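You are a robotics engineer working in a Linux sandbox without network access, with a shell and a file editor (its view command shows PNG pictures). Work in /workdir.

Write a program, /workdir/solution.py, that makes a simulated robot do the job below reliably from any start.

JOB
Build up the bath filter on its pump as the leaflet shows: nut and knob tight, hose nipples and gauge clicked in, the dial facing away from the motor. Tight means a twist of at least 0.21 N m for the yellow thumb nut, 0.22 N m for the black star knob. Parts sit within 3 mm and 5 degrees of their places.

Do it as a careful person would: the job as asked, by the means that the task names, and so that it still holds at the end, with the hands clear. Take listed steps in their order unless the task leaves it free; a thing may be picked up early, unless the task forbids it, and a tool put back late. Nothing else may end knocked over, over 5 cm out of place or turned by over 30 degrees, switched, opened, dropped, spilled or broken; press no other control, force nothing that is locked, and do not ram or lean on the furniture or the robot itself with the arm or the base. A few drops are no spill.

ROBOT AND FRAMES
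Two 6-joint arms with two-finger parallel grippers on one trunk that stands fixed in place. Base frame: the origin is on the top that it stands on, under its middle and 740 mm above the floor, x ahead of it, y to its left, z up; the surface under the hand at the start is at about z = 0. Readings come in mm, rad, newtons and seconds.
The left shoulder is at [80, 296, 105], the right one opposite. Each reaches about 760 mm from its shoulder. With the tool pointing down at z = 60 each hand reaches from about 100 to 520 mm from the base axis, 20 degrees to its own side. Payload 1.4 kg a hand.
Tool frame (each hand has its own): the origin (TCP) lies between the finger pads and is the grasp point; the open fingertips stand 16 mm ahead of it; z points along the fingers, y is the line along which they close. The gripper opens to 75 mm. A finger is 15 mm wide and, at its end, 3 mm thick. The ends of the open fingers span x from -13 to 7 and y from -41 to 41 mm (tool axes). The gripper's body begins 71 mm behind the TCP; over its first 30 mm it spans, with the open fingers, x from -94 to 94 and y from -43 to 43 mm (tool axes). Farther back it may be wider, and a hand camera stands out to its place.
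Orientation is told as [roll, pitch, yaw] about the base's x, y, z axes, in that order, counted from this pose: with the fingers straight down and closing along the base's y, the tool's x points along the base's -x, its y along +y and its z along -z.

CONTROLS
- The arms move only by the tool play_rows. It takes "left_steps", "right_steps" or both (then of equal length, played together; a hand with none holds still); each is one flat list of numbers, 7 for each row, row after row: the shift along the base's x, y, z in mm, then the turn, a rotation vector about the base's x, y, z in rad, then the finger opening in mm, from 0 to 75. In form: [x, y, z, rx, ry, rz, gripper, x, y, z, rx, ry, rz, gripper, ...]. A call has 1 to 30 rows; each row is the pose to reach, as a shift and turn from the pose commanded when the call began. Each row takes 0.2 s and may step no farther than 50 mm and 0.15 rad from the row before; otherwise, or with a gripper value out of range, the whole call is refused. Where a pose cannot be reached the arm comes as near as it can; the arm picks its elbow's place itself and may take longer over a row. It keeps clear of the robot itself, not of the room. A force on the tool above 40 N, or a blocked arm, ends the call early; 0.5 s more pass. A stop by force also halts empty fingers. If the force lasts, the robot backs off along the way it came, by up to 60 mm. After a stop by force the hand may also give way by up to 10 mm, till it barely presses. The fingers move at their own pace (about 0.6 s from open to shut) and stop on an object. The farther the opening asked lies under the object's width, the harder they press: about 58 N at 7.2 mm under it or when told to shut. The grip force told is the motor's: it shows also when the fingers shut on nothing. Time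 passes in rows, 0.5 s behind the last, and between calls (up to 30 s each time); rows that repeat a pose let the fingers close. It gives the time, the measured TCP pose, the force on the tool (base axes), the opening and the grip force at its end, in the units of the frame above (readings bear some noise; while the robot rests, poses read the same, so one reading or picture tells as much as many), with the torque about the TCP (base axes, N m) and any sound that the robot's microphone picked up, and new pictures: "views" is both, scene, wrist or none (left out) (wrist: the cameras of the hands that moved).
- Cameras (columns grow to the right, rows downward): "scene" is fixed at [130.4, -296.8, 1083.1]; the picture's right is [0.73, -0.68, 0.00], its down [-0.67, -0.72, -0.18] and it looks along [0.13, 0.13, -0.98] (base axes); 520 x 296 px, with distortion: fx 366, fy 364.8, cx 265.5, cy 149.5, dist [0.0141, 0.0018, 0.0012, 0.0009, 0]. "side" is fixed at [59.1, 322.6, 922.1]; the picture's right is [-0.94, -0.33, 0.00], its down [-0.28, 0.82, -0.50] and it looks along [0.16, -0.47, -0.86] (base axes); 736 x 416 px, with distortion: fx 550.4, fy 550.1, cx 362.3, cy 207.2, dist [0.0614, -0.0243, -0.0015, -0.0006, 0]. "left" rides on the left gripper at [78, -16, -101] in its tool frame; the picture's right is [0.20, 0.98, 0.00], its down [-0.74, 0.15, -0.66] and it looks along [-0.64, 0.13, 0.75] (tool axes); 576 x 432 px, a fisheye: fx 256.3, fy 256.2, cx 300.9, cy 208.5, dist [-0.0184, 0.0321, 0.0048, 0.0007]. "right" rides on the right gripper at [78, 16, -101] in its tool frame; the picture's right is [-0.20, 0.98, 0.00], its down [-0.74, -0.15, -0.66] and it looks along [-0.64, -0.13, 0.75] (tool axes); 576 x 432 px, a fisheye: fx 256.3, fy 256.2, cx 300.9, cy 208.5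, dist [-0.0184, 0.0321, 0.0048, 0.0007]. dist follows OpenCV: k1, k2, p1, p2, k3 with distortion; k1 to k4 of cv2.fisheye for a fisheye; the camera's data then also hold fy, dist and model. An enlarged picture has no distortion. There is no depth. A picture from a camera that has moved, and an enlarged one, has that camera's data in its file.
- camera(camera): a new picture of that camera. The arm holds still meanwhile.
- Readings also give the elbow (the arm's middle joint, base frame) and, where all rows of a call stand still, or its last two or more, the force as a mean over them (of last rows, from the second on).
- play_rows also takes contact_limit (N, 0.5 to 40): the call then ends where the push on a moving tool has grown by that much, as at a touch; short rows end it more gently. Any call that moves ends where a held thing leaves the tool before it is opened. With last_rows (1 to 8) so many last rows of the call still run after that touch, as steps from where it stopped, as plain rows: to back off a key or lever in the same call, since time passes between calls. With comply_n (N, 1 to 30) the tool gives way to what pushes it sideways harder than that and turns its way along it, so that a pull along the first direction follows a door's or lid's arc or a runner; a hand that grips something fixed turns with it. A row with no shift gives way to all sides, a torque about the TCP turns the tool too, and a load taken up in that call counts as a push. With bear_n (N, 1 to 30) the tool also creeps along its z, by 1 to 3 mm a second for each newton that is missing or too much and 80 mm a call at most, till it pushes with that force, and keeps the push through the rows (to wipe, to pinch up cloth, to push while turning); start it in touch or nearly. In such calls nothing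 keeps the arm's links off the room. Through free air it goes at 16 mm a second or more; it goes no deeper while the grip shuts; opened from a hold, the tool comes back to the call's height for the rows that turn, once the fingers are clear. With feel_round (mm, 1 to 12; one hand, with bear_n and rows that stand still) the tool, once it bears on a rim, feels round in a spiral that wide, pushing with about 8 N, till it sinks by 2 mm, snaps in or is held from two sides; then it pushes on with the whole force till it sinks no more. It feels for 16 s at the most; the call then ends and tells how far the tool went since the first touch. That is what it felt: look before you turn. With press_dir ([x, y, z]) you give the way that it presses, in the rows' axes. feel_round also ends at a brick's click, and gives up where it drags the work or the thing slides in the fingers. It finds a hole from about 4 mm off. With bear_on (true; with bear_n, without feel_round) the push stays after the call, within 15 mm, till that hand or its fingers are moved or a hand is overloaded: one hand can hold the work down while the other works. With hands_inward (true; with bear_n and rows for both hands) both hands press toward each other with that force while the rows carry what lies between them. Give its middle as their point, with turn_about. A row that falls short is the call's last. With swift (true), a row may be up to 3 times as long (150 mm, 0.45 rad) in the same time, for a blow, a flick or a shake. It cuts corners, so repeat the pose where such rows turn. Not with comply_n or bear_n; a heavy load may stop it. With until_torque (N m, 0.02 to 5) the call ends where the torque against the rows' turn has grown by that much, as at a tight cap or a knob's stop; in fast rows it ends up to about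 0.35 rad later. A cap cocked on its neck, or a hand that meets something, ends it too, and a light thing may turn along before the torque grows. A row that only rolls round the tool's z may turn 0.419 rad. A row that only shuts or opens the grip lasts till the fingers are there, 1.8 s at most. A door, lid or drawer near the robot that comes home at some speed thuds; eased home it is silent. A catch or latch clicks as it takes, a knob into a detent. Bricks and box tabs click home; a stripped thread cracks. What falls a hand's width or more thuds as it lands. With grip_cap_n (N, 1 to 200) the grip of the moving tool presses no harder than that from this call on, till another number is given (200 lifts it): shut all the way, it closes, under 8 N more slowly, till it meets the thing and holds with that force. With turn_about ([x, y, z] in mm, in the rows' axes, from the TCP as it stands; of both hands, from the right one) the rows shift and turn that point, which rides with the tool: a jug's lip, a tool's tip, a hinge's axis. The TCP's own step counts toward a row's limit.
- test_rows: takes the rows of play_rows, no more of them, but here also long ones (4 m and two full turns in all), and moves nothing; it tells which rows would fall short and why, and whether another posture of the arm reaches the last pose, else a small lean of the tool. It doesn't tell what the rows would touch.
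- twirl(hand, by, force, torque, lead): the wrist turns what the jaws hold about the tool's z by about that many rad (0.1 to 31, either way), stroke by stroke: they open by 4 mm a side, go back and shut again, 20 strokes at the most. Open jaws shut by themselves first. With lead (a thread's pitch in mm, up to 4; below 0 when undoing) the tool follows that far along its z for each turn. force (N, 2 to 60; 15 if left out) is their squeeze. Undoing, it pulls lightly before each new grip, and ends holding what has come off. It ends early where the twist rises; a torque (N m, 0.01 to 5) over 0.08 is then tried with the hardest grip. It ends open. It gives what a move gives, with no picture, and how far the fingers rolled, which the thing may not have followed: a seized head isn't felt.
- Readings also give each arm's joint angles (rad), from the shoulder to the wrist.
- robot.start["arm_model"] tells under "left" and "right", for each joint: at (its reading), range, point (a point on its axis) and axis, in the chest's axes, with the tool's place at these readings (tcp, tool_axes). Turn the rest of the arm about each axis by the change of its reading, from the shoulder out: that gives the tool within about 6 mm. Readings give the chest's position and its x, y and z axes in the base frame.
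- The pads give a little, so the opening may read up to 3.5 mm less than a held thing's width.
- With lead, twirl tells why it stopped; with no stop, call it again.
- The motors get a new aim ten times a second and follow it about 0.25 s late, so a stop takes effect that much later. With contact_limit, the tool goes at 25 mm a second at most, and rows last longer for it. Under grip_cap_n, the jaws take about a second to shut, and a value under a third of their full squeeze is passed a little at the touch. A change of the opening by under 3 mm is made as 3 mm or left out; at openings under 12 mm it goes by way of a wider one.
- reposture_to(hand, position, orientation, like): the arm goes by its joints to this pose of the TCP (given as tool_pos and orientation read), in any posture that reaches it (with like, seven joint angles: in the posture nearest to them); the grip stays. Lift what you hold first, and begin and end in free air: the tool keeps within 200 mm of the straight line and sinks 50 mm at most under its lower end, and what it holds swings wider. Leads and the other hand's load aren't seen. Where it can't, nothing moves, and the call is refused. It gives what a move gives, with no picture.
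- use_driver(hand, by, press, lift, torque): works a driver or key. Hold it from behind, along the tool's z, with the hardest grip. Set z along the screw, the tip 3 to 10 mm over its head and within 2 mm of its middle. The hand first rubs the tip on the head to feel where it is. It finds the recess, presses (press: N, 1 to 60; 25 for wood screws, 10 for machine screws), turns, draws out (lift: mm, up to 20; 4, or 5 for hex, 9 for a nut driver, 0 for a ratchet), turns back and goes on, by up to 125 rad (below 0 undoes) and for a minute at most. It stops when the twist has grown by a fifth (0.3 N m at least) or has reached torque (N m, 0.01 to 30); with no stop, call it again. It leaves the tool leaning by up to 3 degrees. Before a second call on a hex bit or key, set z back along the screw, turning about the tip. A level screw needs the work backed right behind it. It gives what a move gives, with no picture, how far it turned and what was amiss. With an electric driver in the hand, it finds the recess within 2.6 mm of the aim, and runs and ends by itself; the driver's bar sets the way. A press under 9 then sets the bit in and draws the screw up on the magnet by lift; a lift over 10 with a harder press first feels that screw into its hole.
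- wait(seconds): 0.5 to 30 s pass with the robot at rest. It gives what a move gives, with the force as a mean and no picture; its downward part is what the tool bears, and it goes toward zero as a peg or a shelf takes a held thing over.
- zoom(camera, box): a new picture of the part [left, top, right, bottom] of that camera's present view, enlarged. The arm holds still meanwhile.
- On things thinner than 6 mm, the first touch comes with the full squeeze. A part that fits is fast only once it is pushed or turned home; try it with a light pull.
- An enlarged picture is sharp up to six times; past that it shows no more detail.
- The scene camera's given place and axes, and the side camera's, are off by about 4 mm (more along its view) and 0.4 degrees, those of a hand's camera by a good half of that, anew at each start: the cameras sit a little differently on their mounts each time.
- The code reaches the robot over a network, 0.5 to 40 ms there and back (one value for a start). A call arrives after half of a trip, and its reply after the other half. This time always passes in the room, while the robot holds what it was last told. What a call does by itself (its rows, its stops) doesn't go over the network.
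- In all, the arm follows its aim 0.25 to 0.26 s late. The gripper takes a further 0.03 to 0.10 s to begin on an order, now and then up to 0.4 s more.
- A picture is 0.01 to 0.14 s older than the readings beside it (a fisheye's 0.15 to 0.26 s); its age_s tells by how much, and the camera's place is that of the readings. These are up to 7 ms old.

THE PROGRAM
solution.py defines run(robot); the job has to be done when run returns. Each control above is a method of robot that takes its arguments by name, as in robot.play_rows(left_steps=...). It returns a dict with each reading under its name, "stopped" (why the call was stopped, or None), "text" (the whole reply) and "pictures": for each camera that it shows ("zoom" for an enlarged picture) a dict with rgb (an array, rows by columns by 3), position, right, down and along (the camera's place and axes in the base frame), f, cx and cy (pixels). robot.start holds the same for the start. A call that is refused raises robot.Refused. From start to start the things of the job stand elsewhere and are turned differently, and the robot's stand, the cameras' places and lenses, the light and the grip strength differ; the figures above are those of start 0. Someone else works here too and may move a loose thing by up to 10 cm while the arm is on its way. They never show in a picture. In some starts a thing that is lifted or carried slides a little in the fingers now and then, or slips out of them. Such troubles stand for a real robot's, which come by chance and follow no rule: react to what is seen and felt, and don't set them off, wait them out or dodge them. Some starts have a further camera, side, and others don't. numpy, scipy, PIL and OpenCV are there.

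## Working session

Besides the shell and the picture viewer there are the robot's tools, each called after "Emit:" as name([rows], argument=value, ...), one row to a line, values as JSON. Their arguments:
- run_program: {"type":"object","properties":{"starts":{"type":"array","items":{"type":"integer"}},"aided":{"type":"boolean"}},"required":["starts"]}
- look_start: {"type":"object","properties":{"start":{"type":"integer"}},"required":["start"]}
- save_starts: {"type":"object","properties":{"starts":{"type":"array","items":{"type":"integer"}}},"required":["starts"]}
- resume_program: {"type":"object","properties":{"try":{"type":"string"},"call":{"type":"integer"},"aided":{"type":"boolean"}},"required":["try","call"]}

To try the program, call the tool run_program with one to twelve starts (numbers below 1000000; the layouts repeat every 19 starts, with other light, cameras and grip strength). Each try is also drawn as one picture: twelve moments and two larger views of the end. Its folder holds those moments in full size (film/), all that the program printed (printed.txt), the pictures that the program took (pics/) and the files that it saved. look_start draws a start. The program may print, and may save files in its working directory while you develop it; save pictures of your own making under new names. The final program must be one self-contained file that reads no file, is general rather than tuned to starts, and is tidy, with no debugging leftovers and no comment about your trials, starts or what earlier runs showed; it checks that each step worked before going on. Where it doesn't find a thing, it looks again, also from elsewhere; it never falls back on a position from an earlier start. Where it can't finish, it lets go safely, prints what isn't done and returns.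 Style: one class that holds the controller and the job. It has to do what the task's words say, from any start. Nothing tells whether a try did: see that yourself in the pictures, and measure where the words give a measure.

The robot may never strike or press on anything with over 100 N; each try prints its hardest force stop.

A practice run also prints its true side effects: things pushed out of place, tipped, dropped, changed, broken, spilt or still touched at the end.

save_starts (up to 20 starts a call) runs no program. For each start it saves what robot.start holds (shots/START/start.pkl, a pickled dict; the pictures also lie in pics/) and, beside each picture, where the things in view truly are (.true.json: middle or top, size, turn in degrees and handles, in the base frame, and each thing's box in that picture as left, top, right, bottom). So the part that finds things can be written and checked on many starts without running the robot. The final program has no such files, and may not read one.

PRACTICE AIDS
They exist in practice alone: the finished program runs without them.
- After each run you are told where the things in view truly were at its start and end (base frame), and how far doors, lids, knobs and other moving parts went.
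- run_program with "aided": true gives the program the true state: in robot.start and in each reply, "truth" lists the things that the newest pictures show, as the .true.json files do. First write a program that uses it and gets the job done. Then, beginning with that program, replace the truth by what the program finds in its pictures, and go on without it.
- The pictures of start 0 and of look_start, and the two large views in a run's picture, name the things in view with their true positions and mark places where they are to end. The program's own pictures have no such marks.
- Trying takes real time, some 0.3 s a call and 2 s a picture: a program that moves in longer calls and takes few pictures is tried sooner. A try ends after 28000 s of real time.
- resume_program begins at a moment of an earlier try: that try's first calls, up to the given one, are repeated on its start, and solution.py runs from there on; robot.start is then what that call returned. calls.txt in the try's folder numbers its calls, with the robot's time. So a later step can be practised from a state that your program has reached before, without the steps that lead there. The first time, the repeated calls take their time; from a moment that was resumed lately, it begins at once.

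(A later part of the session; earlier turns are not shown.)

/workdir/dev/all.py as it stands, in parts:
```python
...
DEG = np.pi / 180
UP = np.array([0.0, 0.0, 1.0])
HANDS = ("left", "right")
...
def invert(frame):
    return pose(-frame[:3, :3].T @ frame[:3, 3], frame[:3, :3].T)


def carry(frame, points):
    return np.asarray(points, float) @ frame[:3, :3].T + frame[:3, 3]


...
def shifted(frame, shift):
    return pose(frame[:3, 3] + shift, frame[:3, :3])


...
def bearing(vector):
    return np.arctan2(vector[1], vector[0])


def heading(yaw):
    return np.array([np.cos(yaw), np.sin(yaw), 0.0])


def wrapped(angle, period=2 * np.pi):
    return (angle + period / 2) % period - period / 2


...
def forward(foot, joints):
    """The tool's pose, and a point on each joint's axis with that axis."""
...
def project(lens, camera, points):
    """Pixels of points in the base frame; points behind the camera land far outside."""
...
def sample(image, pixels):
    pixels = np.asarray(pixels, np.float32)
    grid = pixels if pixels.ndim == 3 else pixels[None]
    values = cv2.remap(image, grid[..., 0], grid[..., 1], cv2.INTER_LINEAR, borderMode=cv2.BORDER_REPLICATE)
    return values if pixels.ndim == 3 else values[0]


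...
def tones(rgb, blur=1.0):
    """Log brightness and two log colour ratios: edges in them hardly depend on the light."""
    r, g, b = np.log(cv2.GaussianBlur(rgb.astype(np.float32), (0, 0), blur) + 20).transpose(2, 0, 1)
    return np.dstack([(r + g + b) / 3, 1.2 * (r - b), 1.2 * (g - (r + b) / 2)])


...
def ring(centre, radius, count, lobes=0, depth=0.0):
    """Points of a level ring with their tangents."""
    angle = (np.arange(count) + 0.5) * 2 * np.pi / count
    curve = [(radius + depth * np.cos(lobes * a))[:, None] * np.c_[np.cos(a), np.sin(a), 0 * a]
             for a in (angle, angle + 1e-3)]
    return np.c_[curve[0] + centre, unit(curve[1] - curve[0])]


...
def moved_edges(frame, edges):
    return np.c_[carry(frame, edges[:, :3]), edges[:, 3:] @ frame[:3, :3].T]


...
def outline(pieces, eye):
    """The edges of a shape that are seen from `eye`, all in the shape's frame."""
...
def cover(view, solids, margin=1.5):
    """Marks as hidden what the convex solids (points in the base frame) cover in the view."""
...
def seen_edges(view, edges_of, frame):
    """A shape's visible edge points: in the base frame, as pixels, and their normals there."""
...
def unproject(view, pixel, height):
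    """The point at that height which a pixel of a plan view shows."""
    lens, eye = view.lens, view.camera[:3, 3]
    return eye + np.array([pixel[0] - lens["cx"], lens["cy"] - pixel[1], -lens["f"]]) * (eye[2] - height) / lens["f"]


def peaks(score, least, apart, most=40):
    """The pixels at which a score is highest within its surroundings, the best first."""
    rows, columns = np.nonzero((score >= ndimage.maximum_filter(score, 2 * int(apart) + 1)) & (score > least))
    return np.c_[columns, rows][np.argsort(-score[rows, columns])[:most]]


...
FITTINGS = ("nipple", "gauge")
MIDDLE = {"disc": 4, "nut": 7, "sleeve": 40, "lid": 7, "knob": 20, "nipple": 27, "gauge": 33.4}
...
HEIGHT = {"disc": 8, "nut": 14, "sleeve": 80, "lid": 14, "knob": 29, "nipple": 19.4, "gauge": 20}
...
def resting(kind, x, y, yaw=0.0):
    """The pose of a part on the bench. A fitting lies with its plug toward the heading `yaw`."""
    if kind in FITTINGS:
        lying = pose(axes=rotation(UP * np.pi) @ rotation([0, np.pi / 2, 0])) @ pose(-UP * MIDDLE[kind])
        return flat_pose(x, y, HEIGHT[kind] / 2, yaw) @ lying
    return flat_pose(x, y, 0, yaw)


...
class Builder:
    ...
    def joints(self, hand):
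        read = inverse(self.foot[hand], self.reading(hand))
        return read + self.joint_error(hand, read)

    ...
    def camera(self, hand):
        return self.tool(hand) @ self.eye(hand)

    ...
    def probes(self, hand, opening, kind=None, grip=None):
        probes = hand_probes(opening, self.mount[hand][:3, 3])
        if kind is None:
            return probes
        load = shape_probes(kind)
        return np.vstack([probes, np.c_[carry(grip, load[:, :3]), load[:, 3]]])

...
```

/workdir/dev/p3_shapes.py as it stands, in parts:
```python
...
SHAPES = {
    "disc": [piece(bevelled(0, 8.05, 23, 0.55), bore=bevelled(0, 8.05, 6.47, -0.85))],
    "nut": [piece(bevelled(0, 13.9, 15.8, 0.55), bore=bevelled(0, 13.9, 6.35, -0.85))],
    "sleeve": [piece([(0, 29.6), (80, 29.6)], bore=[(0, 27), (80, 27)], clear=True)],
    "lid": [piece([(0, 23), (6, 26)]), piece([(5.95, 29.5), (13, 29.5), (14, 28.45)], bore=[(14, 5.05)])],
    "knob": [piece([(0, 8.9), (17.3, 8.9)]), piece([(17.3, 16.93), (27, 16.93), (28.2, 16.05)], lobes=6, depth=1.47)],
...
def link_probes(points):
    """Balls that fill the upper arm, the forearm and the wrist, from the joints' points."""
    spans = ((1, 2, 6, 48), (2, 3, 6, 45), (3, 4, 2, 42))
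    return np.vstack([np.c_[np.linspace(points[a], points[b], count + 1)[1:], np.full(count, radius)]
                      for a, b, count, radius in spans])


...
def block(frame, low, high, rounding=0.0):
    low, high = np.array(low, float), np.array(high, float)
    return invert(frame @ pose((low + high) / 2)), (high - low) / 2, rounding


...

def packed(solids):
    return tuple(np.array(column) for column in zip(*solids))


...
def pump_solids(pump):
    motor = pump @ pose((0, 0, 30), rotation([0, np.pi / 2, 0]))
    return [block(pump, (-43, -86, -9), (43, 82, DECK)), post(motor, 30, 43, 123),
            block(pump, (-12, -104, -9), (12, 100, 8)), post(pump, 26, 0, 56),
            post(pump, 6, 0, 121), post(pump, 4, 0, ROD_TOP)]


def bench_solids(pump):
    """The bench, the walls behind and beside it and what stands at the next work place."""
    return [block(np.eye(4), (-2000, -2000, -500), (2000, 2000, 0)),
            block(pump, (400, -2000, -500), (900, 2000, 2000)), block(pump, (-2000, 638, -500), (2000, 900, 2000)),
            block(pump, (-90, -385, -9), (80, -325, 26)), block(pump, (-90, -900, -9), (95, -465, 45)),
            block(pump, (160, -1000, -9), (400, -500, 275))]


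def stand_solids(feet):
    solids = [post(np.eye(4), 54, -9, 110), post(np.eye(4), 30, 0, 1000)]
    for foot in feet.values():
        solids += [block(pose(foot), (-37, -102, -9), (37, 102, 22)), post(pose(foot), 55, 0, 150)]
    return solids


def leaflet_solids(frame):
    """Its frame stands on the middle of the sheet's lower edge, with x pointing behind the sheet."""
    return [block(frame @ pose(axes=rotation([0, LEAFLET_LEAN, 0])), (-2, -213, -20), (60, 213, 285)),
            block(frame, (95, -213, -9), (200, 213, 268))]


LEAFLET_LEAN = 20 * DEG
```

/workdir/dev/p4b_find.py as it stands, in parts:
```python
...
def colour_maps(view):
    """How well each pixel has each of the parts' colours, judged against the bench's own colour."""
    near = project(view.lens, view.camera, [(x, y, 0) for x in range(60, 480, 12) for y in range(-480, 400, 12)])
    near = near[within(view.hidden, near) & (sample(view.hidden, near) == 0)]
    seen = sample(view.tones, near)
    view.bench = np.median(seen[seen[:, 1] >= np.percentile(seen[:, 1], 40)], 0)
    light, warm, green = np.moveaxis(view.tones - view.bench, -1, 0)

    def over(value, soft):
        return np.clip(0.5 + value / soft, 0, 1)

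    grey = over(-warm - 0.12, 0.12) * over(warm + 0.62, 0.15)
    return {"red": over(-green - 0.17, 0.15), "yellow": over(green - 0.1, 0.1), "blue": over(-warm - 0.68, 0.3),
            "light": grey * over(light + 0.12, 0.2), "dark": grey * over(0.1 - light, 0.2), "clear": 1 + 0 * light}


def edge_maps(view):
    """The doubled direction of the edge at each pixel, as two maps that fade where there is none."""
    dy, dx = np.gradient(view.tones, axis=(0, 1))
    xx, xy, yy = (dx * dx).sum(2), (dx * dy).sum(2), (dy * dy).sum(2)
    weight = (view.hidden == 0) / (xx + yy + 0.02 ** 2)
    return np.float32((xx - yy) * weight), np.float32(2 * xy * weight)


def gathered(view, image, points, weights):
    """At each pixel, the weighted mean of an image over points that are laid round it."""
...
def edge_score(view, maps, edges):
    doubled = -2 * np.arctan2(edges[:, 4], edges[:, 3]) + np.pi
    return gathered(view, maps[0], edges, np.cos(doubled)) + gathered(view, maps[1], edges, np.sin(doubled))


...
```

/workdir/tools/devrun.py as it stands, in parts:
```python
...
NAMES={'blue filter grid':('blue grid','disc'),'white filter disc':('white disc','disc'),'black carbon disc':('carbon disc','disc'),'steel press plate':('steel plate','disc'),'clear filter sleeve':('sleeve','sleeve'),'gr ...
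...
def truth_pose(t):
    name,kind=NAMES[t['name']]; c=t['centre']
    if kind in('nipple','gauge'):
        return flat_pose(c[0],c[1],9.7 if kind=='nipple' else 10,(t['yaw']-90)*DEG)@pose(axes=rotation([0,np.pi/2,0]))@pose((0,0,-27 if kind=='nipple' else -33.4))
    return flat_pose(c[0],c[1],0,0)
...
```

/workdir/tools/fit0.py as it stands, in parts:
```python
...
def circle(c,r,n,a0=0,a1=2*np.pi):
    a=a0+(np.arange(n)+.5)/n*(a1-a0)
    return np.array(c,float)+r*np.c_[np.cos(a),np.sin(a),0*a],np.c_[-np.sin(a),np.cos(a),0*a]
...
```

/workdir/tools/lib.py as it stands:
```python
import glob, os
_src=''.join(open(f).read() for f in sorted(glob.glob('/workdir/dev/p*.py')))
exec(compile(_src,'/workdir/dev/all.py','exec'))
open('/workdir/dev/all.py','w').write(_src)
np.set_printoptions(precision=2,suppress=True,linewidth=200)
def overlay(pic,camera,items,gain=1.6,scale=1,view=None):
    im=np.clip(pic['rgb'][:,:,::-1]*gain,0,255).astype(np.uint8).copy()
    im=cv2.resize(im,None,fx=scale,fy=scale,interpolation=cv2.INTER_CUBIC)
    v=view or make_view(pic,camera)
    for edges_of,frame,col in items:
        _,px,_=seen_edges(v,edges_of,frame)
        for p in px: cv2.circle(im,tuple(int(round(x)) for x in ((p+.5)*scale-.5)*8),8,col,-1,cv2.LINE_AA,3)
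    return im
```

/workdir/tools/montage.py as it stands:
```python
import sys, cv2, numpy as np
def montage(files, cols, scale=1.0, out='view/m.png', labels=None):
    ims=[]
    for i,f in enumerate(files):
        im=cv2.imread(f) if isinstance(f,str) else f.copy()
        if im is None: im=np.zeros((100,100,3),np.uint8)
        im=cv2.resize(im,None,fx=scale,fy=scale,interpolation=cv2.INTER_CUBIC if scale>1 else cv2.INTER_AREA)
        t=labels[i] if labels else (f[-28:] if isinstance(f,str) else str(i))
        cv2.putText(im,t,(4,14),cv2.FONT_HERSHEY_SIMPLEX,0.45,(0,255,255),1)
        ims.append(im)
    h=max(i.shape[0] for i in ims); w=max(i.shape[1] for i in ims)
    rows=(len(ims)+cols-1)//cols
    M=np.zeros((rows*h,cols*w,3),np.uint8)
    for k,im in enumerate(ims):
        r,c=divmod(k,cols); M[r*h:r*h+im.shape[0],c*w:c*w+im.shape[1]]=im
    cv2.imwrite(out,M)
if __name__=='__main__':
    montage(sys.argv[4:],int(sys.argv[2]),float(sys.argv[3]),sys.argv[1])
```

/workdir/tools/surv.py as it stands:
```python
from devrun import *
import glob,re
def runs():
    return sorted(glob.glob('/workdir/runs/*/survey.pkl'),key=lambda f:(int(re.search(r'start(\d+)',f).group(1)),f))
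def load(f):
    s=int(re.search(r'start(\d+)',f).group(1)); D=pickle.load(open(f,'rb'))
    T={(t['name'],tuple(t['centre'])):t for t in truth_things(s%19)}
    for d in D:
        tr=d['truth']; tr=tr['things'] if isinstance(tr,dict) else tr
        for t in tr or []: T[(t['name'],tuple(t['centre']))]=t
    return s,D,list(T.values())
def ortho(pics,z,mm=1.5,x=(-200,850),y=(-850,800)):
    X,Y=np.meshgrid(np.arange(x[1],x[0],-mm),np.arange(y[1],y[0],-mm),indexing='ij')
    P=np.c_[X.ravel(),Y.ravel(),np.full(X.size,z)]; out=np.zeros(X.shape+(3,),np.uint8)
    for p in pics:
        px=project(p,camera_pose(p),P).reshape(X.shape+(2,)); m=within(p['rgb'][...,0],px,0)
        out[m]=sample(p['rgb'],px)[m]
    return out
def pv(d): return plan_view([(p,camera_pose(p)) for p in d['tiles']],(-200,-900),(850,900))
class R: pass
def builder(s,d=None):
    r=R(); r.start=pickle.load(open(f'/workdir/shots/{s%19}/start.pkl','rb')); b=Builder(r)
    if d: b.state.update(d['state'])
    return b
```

View /workdir/view/m.png

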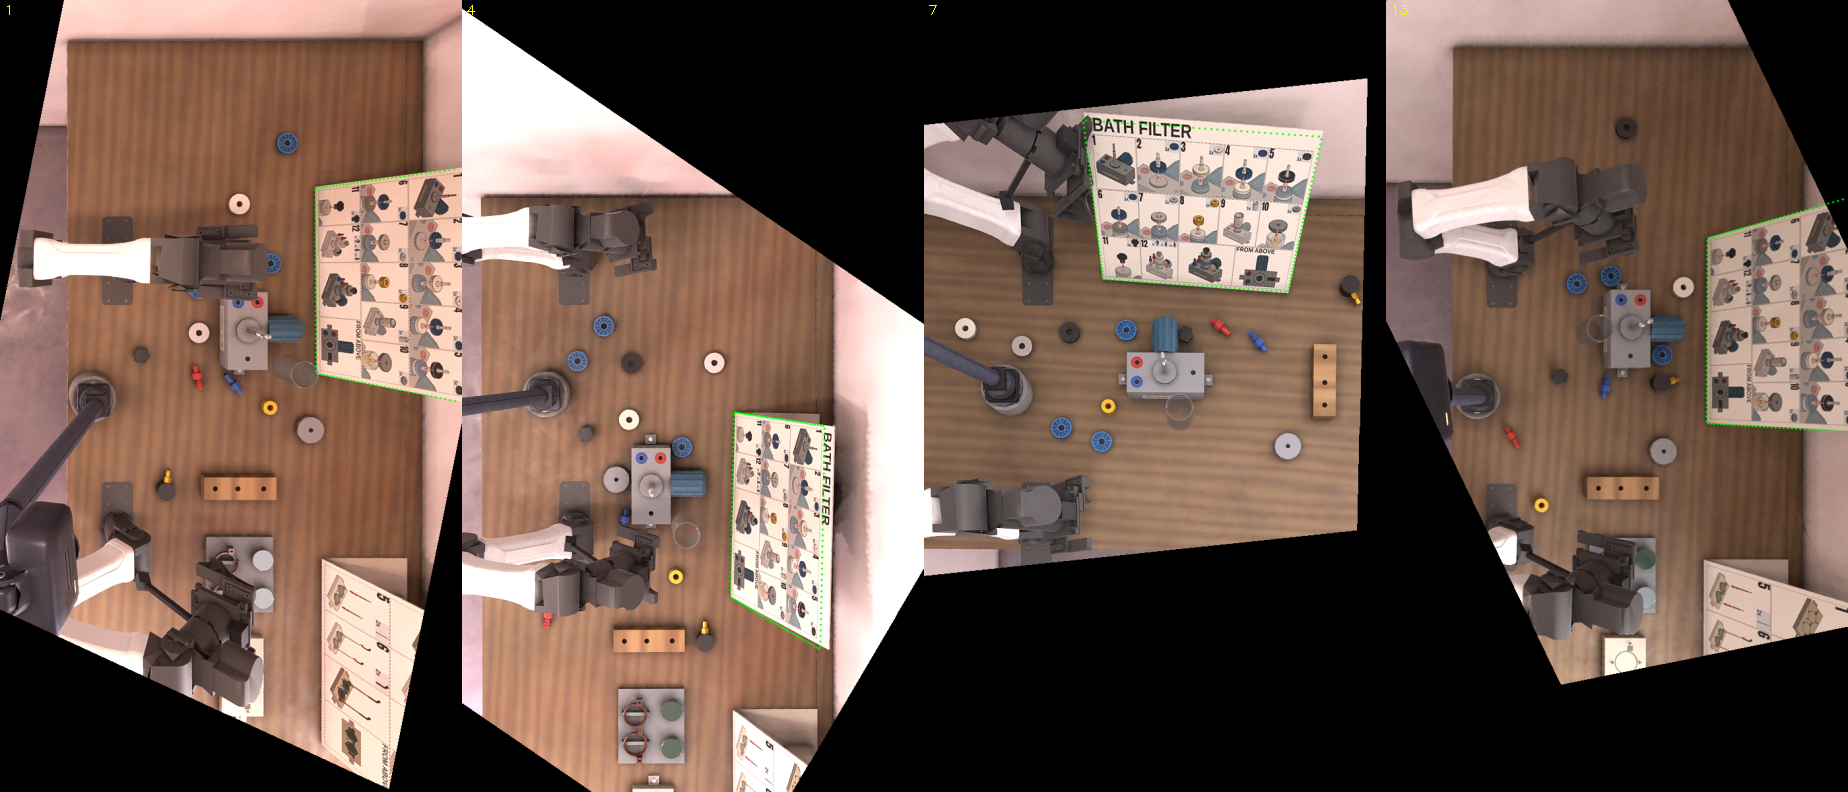

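```bash
cd /workdir; python3 - <<'E'
s=open('dev/p3_shapes.py').read()
s=s.replace("LEAFLET_LEAN = 20 * DEG","LEAFLET_LEAN = 29 * DEG").replace("(-2, -213, -20), (60, 213, 285))","(-2, -213, -20), (40, 213, 310))").replace("block(frame, (95, -213, -9), (200, 213, 268))","block(frame, (150, -213, -9), (195, 213, 268))")
s=s.replace('''def packed(solids):''','''def solid_corners(solid):
    frame, half, rounding = solid
    rim = ring(UP * 0, rounding, 16)[:, :3]
    return carry(invert(frame), np.vstack([(rim + np.sign(rim + 1e-9 * ring(UP * 0, 1, 16)[:, :3]) * (half - rounding))
                                           * (1, 1, 0) + UP * side * half for side in (-1, 1)]))


def packed(solids):''')
open('dev/p3_shapes.py','w').write(s)
E
cat >> dev/p4b_find.py <<'E'


def find_parts(view, barred):
    """The parts that lie on the bench, as (kind, colour, pose, score, tone), but none whose middle is barred."""
    colours, maps, found = colour_maps(view), edge_maps(view), []
    for kind, (radii, tints) in FACES.items():
        best = {tint: (np.zeros(barred.shape), np.zeros(barred.shape)) for tint in tints}
        top = HEIGHT[kind] / (2 if kind == "nipple" else 1)
        for yaw in np.arange(0, {"knob": 60, "nipple": 360, "gauge": 360}.get(kind, 1), 12) * DEG:
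            frame = resting(kind, 0, 0, yaw)
            edges = moved_edges(frame, outline(SHAPES[kind], carry(invert(frame), (0, 0, 3000))))
            edges = edges[edges[:, 2] > top - 3] if kind not in FITTINGS else edges
            shape = np.maximum(edge_score(view, maps, edges), 0) * (barred == 0)
            face = np.vstack([ring(UP * top, radius, 16)[:, :3] for radius in radii])
            if kind in FITTINGS:
                face = carry(frame, np.outer(radii, UP))
            for tint in tints:
                score = shape * gathered(view, colours[tint], face, 1)
                if kind == "gauge":
                    score *= gathered(view, colours["dark"], carry(frame, ring(UP * 47, 9, 12)[:, :3]), 1)
                best[tint][1][score > best[tint][0]] = yaw
                np.maximum(score, best[tint][0], out=best[tint][0])
        for tint, (score, yaws) in best.items():
            for column, row in peaks(score, 0.1, 8, 8):
                place = unproject(view, (column, row), top)
                found.append(SimpleNamespace(kind=kind, tint=tint, score=score[row, column], pixel=np.array([column, row]),
                                             pose=resting(kind, *place[:2], yaws[row, column])))
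    return sorted(found, key=lambda each: -each.score)


FACES = {"disc": ((11, 18), ("blue", "light", "dark")), "nut": ((9, 13), ("yellow",)), "lid": ((12, 23), ("light",)),
         "knob": ((3, 11), ("dark",)), "sleeve": ((10,), ("clear",)), "nipple": (range(5, 52, 4), ("red", "blue")),
         "gauge": (range(4, 22, 2), ("yellow",))}
E
cat > /tmp/s6.py <<'E'
import sys; sys.path.insert(0,'/workdir/tools')
from surv import *
import lib, devrun; lib.fit=fit=devrun._fit
import collections
PL=pickle.load(open('/tmp/pl.pkl','rb')); TR=collections.defaultdict(list); FA=collections.defaultdict(list)
TINT={'blue grid':'blue','white disc':'light','steel plate':'light','carbon disc':'dark','nut':'yellow','lid':'light','knob':'dark','sleeve':'clear','red nipple':'red','blue nipple':'blue','gauge':'yellow'}
for f in runs():
    s,D,T=load(f)
    if '018_start2' in f: continue
    d=[d for d in D if d['swing']==0][0]
    v=pv(d); pump,L=PL[s]; b=builder(s,d)
    m=SimpleNamespace(lens=v.lens,camera=v.camera,hidden=np.zeros_like(v.hidden))
    sol=pump_solids(pump)[:2]+leaflet_solids(L)+bench_solids(pump)[3:]+stand_solids(b.foot)[:1]
    H=[solid_corners(x) for x in sol]
    for h in HANDS:
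        tool,pts,_=forward(b.foot[h],b.joints(h)); balls=np.vstack([link_probes(pts),np.c_[carry(tool,b.probes(h,75)[:,:3]),b.probes(h,75)[:,3]]])
        for x in balls:
            cv2.circle(m.hidden,tuple(project(v.lens,v.camera,x[:3])[0].astype(int)),int(max(x[3],8)*v.lens['f']/(v.camera[2,3]-x[2])),1,-1)
    H+=[solid_corners(x) for x in stand_solids(b.foot)[2:]]
    cover(m,H,0)
    bench=np.zeros_like(m.hidden); cv2.fillConvexPoly(bench,project(v.lens,v.camera,carry(pump,[(-480,-600,0),(400,-600,0),(400,640,0),(-480,640,0)])).astype(np.int32),1)
    t0=time.time(); F=find_parts(v,m.hidden|(1-bench)); dt=time.time()-t0
    parts=[(NAMES[x['name']],x) for x in T if x['name'] in NAMES]
    off=[]
    for c in F:
        mid=carry(c.pose,UP*MIDDLE[c.kind]); (nm,k),x=min(parts,key=lambda p:np.linalg.norm(np.array(p[1]['centre'][:2])-mid[:2])); dist=np.linalg.norm(np.array(x['centre'][:2])-mid[:2])
        if dist<24 and k==c.kind and TINT[nm]==c.tint and not x.get('seen'):
            x['seen']=1; e=''
            if k in FITTINGS: e='(%d)'%np.degrees(wrapped(bearing(c.pose[:3,2])-bearing(truth_pose(x)[:3,2])))
            TR[k+' '+c.tint].append('%.2f%s'%(c.score,e))
        elif not any(o.score>c.score and np.linalg.norm(o.pixel-c.pixel)<20 for o in F): FA[c.kind+' '+c.tint].append((round(float(c.score),2),s,nm if dist<50 else ''))
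    print(s,'%.1fs'%dt,'missing',[n[0] for n,x in parts if not x.get('seen')])
for k in TR: print(k,'TRUE',' '.join(sorted(TR[k])[:14]),'FALSE',sorted(FA[k])[::-1][:5])
E
export OMP_NUM_THREADS=1 OPENBLAS_NUM_THREADS=1; time python3 /tmp/s6.py
```

```text
Still running in the background as job /tmp/bash_jobs.1000/c20873753a2c (pid 3447).
```

```bash
cat /tmp/bash_jobs.1000/c20873753a2c/stdout; free -m; top -bn1 | head -12
```

```text
               total        used        free      shared  buff/cache   available
Mem:            3984         492        3437          13         275        3492
Swap:              0           0           0
top - 15:39:21 up  2:23,  0 users,  load average: 1.16, 0.99, 0.65
Tasks: 82 total, 2 running, 80 sleep, 0 d-sleep, 0 stopped, 0 zombie
%Cpu(s): 49.2 us,  1.7 sy,  0.0 ni, 32.2 id, 15.3 wa,  0.0 hi,  1.7 si,  0.0 st 
MiB Mem :   3984.7 total,   3433.6 free,    495.5 used,    276.2 buff/cache     
MiB Swap:      0.0 total,      0.0 free,      0.0 used.   3489.2 avail Mem 

  PID USER      PR  NI    VIRT    RES    SHR S  %CPU  %MEM     TIME+ COMMAND
 3452 agent     20   0  603464 220744  53500 R  98.3   5.4   9:46.12 python3.13
  437 root      20   0   22444  16712   5536 S   4.9   0.4   0:57.20 python3.13
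    1 root      10 -10   62592  11704   9308 S   0.0   0.3   0:21.26 process_a+
    2 root      20   0       0      0      0 S   0.0   0.0   0:00.01 kthreadd
    3 root      20   0       0      0      0 S   0.0   0.0   0:00.00 pool_work+
```

```bash
cd /workdir; kill -- -$(cat /tmp/bash_jobs.1000/c20873753a2c/pid); python3 - <<'E'
s=open('dev/p4b_find.py').read()
s=s[:s.index('def find_parts')]
s+='''def best_match(view, maps, kind, frames, reach):
    """Of the given poses, each slid by up to `reach` pixels, the one whose outline lies best on edges."""
    span = np.arange(-reach, reach + 1.0)
    shifts = np.stack(np.meshgrid(span, span), -1).reshape(-1, 2)
    best = (-1.0, None)
    for frame in frames:
        _, pixels, normals = seen_edges(view, lambda eye: outline(SHAPES[kind], eye), frame)
        if len(pixels) > 20:
            x, y = normals.T
            spots = shifts[:, None] + pixels
            score = (sample(maps[0], spots) * (x * x - y * y) + sample(maps[1], spots) * 2 * x * y).mean(1)
            if score.max() > best[0]:
                best = (score.max(), shifted(frame, np.r_[shifts[score.argmax()] * (1, -1), 0] * PLAN_STEP))
    return best


def find_parts(view, barred):
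    """Things on the bench that look like parts, the likeliest first; none with its middle on a barred pixel."""
    colours, maps, found = colour_maps(view), edge_maps(view), []
    for kind, (rims, radii, tints) in FACES.items():
        top = HEIGHT[kind]
        face = np.vstack([ring(UP * top, radius, 16) for radius in radii])
        shape = np.maximum(edge_score(view, maps, np.vstack([ring(UP * top, radius, int(4 * radius))
                                                             for radius in rims])), 0) if rims else 1.0
        for tint in tints:
            colour = gathered(view, colours[tint], face, 1)
            score = shape * colour * (barred == 0)
            for column, row in peaks(score + 1e-3 * cv2.blur(score, (9, 9)), 0.12, 8, 8):
                place, tone = unproject(view, (column, row), top), view.tones[row, column]
                if kind in FITTINGS:
                    frames = [resting(kind, *(place + heading(yaw) * (ANCHOR[kind] - MIDDLE[kind]))[:2], yaw)
                              for yaw in np.arange(0, 360, 10) * DEG]
                    match, frame = best_match(view, maps, kind, frames, 5 if kind == "nipple" else 2)
                elif kind == "sleeve":
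                    frames = [resting(kind, *unproject(view, (column, row), height)[:2]) for height in (0, top)]
                    match, frame = best_match(view, maps, kind, frames, 3)
                else:
                    match, frame = score[row, column] / colour[row, column], resting(kind, *place[:2])
                if frame is None:
                    continue
                if kind in FITTINGS:
                    stem = project(view.lens, view.camera, carry(frame, np.outer(range(4, 26, 3), UP)))
                    match *= sample(np.float32(colours["yellow" if kind == "gauge" else tint]), stem).mean()
                tone = np.median(sample(view.tones, project(view.lens, view.camera, face[:, :3] + place * (1, 1, 0))), 0)
                found.append(SimpleNamespace(kind=kind, tint=tint, pose=frame, pixel=np.array([column, row]),
                                             tone=tone - view.bench, score=match * colour[row, column]))
    return sorted(found, key=lambda each: -each.score)


# Seen from above: the radii of a part's round edges, those at which its colour shows, and its colours

FACES = {"disc": ((22.8, 6.8), (11, 18), ("blue", "light", "dark")), "nut": ((15.6, 6.6), (9, 13), ("yellow",)),
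         "lid": ((29, 5), (12, 23), ("light",)), "knob": ((17,), (3, 11), ("dark",)),
         "sleeve": ((26.3, 30.3), (10,), ("clear",)), "nipple": ((), (3, 7), ("red", "blue")),
         "gauge": ((20,), (3, 13), ("dark",))}
ANCHOR = {"nipple": 22.4, "gauge": 46.9}
'''
open('dev/p4b_find.py','w').write(s)
E
export OMP_NUM_THREADS=1 OPENBLAS_NUM_THREADS=1; sed -i "s/'gauge':'yellow'/'gauge':'dark'/" /tmp/s6.py; time timeout 500 python3 -u /tmp/s6.py
```

```text
0 10.2s missing ['blue grid']
1 10.2s missing ['blue grid', 'carbon disc']
2 8.5s missing ['nut', 'blue nipple']
3 8.4s missing ['blue grid', 'blue grid', 'steel plate']
4 8.4s missing []
5 8.3s missing ['knob', 'blue nipple', 'gauge']
6 8.0s missing ['lid', 'blue nipple']
7 8.4s missing []
8 8.4s missing ['blue grid', 'blue grid', 'steel plate', 'gauge']
9 8.2s missing ['lid', 'knob']
10 8.5s missing []
11 9.3s missing ['lid']
12 9.2s missing ['lid', 'knob']
13 8.8s missing ['steel plate']
disc light TRUE 0.97 0.97 0.98 0.98 0.98 0.98 0.98 0.98 0.98 0.98 0.98 0.98 0.98 0.98 FALSE [(0.34, 0, ''), (0.31, 7, ''), (0.28, 5, ''), (0.28, 3, ''), (0.28, 0, '')]
disc blue TRUE 0.42 0.96 0.96 0.97 0.97 0.97 0.97 0.97 0.97 0.97 0.97 0.98 0.98 0.98 FALSE [(0.14, 3, 'blue nipple'), (0.12, 13, 'blue nipple'), (0.12, 5, 'blue nipple'), (0.12, 5, '')]
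lid light TRUE 0.68 0.96 0.97 0.97 0.97 0.98 0.98 0.98 0.98 0.98 FALSE [(0.36, 1, ''), (0.3, 9, ''), (0.27, 10, ''), (0.27, 8, ''), (0.27, 8, '')]
nut yellow TRUE 0.14 0.15 0.96 0.96 0.96 0.96 0.96 0.97 0.97 0.97 0.97 0.98 0.98 FALSE [(0.21, 7, 'gauge'), (0.21, 1, 'gauge'), (0.18, 5, 'gauge'), (0.18, 4, 'gauge'), (0.16, 12, 'gauge')]
disc dark TRUE 0.47 0.90 0.92 0.92 0.92 0.92 0.93 0.93 0.93 0.93 0.93 0.94 0.94 FALSE [(0.48, 12, 'sleeve'), (0.35, 3, ''), (0.34, 12, ''), (0.34, 2, 'nut'), (0.33, 3, '')]
knob dark TRUE 0.70 0.72 0.75 0.76 0.78 0.79 0.79 0.80 0.80 0.82 0.82 FALSE [(0.87, 12, 'gauge'), (0.83, 7, 'gauge'), (0.83, 1, 'gauge'), (0.8, 0, 'gauge'), (0.79, 9, 'gauge')]
sleeve clear TRUE 0.59 0.62 0.64 0.66 0.66 0.66 0.67 0.67 0.68 0.69 0.72 0.72 0.73 0.74 FALSE [(0.66, 1, 'sleeve'), (0.41, 8, ''), (0.39, 0, ''), (0.3, 3, 'red nipple')]
gauge dark TRUE 0.00(52) 0.42(4) 0.49(4) 0.51(-1) 0.52(0) 0.61(-2) 0.63(0) 0.67(-4) 0.67(1) 0.67(3) 0.68(1) 0.71(2) FALSE [(0.0, 10, ''), (0.0, 8, '')]
nipple red TRUE 0.04(102) 0.06(-106) 0.06(-107) 0.09(-99) 0.09(51) 0.15(-113) 0.15(-9) 0.16(113) 0.21(-108) 0.21(87) 0.28(171) 0.35(2) 0.37(3) 0.40(176) FALSE [(0.01, 12, ''), (0.01, 2, 'blue nipple'), (0.0, 12, ''), (0.0, 1, ''), (0.0, 0, '')]
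nipple blue TRUE 0.06(-126) 0.08(-123) 0.08(86) 0.09(-125) 0.13(-101) 0.16(119) 0.19(-38) 0.19(4) 0.33(4) 0.35(87) 0.44(0) FALSE [(0.1, 0, 'blue grid'), (0.07, 10, ''), (0.04, 1, 'blue grid'), (0.03, 3, 'blue grid'), (0.03, 0, '')]
real	2m20.626s
user	2m18.016s
sys	0m3.543s
```

```bash
cd /workdir; python3 - <<'E'
s=open('dev/p4b_find.py').read()
s=s[:s.index('def best_match')]
s+='''def lying_pose(view, colour, kind, place):
    """How well and in which pose a fitting's outline (a gauge's stem) fits the colour round a place."""
    along = np.arange(2, 53, 2.5)
    wall = np.interp(along, (15, 16, 29, 30), (5, 9.7, 9.7, 5.4))
    rows = [(0 * along, side * (wall + more), along, weight + 0 * along)
            for side in (-1, 1) for more, weight in ((-2.5, 2), (2.5, -2))]
    marks = np.vstack([np.transpose(row) for row in rows] + [[(0, y, z, -4) for y in (-3, 0, 3) for z in (-3, 57)]])
    span = np.arange(-6, 7.0)
    if kind == "gauge":
        marks, span = np.array([(0, y, z, 1) for y in (-3, 3) for z in range(3, 24, 2)], float), np.zeros(1)
    shifts = np.stack(np.meshgrid(span, span), -1).reshape(-1, 2)
    frames = [resting(kind, *(place + heading(yaw) * (ANCHOR[kind] - MIDDLE[kind]))[:2], yaw)
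              for yaw in np.arange(0, 360, 5) * DEG]
    scores = np.array([sample(colour, shifts[:, None] + project(view.lens, view.camera, carry(frame, marks[:, :3])))
                       @ marks[:, 3] / len(marks) for frame in frames])
    turn, shift = np.unravel_index(ndimage.uniform_filter1d(scores, 3, 0, mode="wrap").argmax(), scores.shape)
    return scores[turn, shift], shifted(frames[turn], np.r_[shifts[shift] * (1, -1), 0] * PLAN_STEP)


def sleeve_pose(view, pixel):
    """How well and where the sleeve fits a ring that is either its top or its foot."""
    spread = np.diag([4, 4, 0.1, 1e-3, 1e-3, 1e-3]) ** 2
    found = max((fit(view, lambda eye: outline(SHAPES["sleeve"], eye), resting("sleeve", *unproject(view, pixel, height)[:2]),
                     spread) for height in (0, HEIGHT["sleeve"])), key=lambda each: each.support)
    return found.support, found.pose


def find_parts(view, barred):
    """Things on the bench that look like parts, the likeliest first; none with its middle on a barred pixel."""
    colours, maps, found = colour_maps(view), edge_maps(view), []
    for kind, (rims, radii, tints) in FACES.items():
        top = HEIGHT[kind] * (0.6 if kind == "nipple" else 1)
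        face = np.vstack([ring(UP * top, radius, 16)[:, :3] for radius in radii])
        edges = [ring(UP * top, radius, int(4 * radius)) for radius in rims]
        shape = edge_score(view, maps, np.vstack(edges)) if edges else 1.0
        for tint in tints:
            scores = shape * gathered(view, colours[tint], face, 1) * (barred == 0)
            for pixel in peaks(scores + 1e-3 * cv2.blur(scores, (9, 9)), 0.3, 8, 8):
                place, score = unproject(view, pixel, top) * (1, 1, 0), scores[pixel[1], pixel[0]]
                frame = pose(place)
                if kind in FITTINGS:
                    match, frame = lying_pose(view, colours["yellow" if kind == "gauge" else tint], kind, place)
                    score *= 1.2 * match
                elif kind == "sleeve":
                    view.q, frame = sleeve_pose(view, pixel)
                tone = np.median(sample(view.tones, project(view.lens, view.camera, face + place)), 0) - view.bench
                found.append(SimpleNamespace(kind=kind, tint=tint, pose=frame, pixel=pixel, tone=tone, score=score))
    return sorted(found, key=lambda each: -each.score)


# Seen from above: the radii of a part's round edges, those at which its colour shows, and its colours

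FACES = {"disc": ((22.8, 6.8), (11, 18), ("blue", "light", "dark")), "nut": ((15.6, 6.6), (9, 13), ("yellow",)),
         "lid": ((29, 5), (12, 23), ("light",)), "knob": ((17,), (3, 11), ("dark",)),
         "sleeve": ((26.3, 30.3), (10,), ("clear",)), "nipple": ((), (3, 7), ("red", "blue")),
         "gauge": ((20,), (3, 13), ("dark",))}
ANCHOR = {"nipple": 22.4, "gauge": 46.9}
'''
s=s.replace('''    light, warm, green = np.moveaxis(view.tones - view.bench, -1, 0)''','''    light, warm, green = np.moveaxis(view.tones - view.bench, -1, 0).astype(np.float32)''')
open('dev/p4b_find.py','w').write(s)
E
export OMP_NUM_THREADS=1 OPENBLAS_NUM_THREADS=1; sed -i "s/np.linalg.norm(o.pixel-c.pixel)<20/(np.linalg.norm(o.pixel-c.pixel)<20 or np.linalg.norm((o.pose-c.pose)[:2,3])<20)/" /tmp/s6.py;  time timeout 500 python3 -u /tmp/s6.py | tail -10
```

```text
gauge dark TRUE 0.80(0) 0.87(0) 0.90(-3) 0.96(-2) 0.96(1) 0.99(2) 1.00(2) 1.03(0) 1.04(-1) 1.05(0) 1.07(0) 1.08(0) 1.09(-1) 1.09(-2) FALSE [(0.0, 10, ''), (0.0, 8, ''), (0.0, 2, ''), (0.0, 1, ''), (0.0, 1, '')]
nipple blue TRUE 0.72(-4) 0.99(4) 1.02(4) 1.03(93) 1.05(0) 1.06(174) 1.06(175) 1.06(4) 1.06(6) 1.06(86) 1.09(173) FALSE [(0.45, 1, 'blue grid'), (0.45, 1, 'blue grid'), (0.45, 0, 'blue grid'), (0.2, 3, 'blue grid'), (0.06, 9, '')]
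disc light TRUE 0.97 0.97 0.98 0.98 0.98 0.98 0.98 0.98 0.98 0.98 0.98 0.98 0.98 0.98 FALSE [(0.34, 0, ''), (0.31, 7, '')]
disc blue TRUE 0.42 0.96 0.96 0.97 0.97 0.97 0.97 0.97 0.97 0.97 0.97 0.98 0.98 0.98 FALSE []
lid light TRUE 0.68 0.96 0.97 0.97 0.97 0.98 0.98 0.98 0.98 0.98 FALSE [(0.36, 1, '')]
nut yellow TRUE 0.96 0.96 0.96 0.96 0.96 0.97 0.97 0.97 0.97 0.98 0.98 FALSE []
nipple red TRUE 0.73(172) 0.78(3) 0.81(2) 0.87(176) 0.88(176) 0.88(2) 0.88(87) 0.90(175) 0.92(1) 0.94(6) 0.98(176) 0.98(4) 0.99(176) 1.00(173) FALSE [(0.06, 5, 'blue nipple')]
disc dark TRUE 0.47 0.90 0.92 0.92 0.92 0.92 0.93 0.93 0.93 0.93 0.93 0.94 0.94 FALSE [(0.34, 12, ''), (0.34, 2, 'nut'), (0.33, 3, '')]
sleeve clear TRUE 0.44 0.63 0.73 0.77 0.77 0.81 0.86 0.86 0.87 0.87 0.88 0.88 0.88 0.89 FALSE [(0.57, 3, ''), (0.46, 8, ''), (0.44, 3, ''), (0.36, 8, ''), (0.35, 0, '')]
knob dark TRUE 0.70 0.72 0.75 0.76 0.78 0.79 0.79 0.80 0.80 0.82 0.82 FALSE [(0.58, 3, 'carbon disc'), (0.48, 3, 'nut'), (0.46, 0, ''), (0.45, 7, ''), (0.44, 10, 'sleeve')]
real	1m39.658s
user	1m36.040s
sys	0m4.855s
```

```bash
cd /workdir; cat > /tmp/s7.py <<'E'
import sys; sys.path.insert(0,'/workdir/tools')
from surv import *
import lib, devrun; lib.fit=fit=devrun._fit
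from montage import montage
for k in list(FACES):
    if k!='nipple': del FACES[k]
ims=[];lab=[]
for f in runs():
    s,D,T=load(f)
    if '018_start2' in f: continue
    d=[d for d in D if d['swing']==0][0]; v=pv(d)
    F=find_parts(v,v.hidden)
    for x in T:
        if 'nipple' in x['name']:
            c=[c for c in F if c.tint in x['name'] and np.linalg.norm(carry(c.pose,UP*27)[:2]-x['centre'][:2])<25]
            if c:
                c=c[0]; px=project(v.lens,v.camera,carry(c.pose,[UP*27,UP*0])); p=px[0].astype(int)
                im=cv2.resize(v.lens['rgb'][p[1]-25:p[1]+25,p[0]-25:p[0]+25,::-1],None,fx=4,fy=4,interpolation=cv2.INTER_CUBIC); im=np.clip(im*1.5,0,255).astype(np.uint8)
                cv2.circle(im,tuple(((px[1]-p+25.5)*4).astype(int)),3,(0,255,0),-1); ims.append(im); lab.append('%d %.2f %d'%(s,c.score,np.degrees(wrapped(bearing(c.pose[:3,2])-bearing(truth_pose(x)[:3,2])))))
montage(ims,9,1,'/workdir/view/m.png',lab)
E
export OMP_NUM_THREADS=1 OPENBLAS_NUM_THREADS=1; time timeout 500 python3 -u /tmp/s7.py
```

```text
real	0m32.802s
user	0m31.103s
sys	0m2.945s
```

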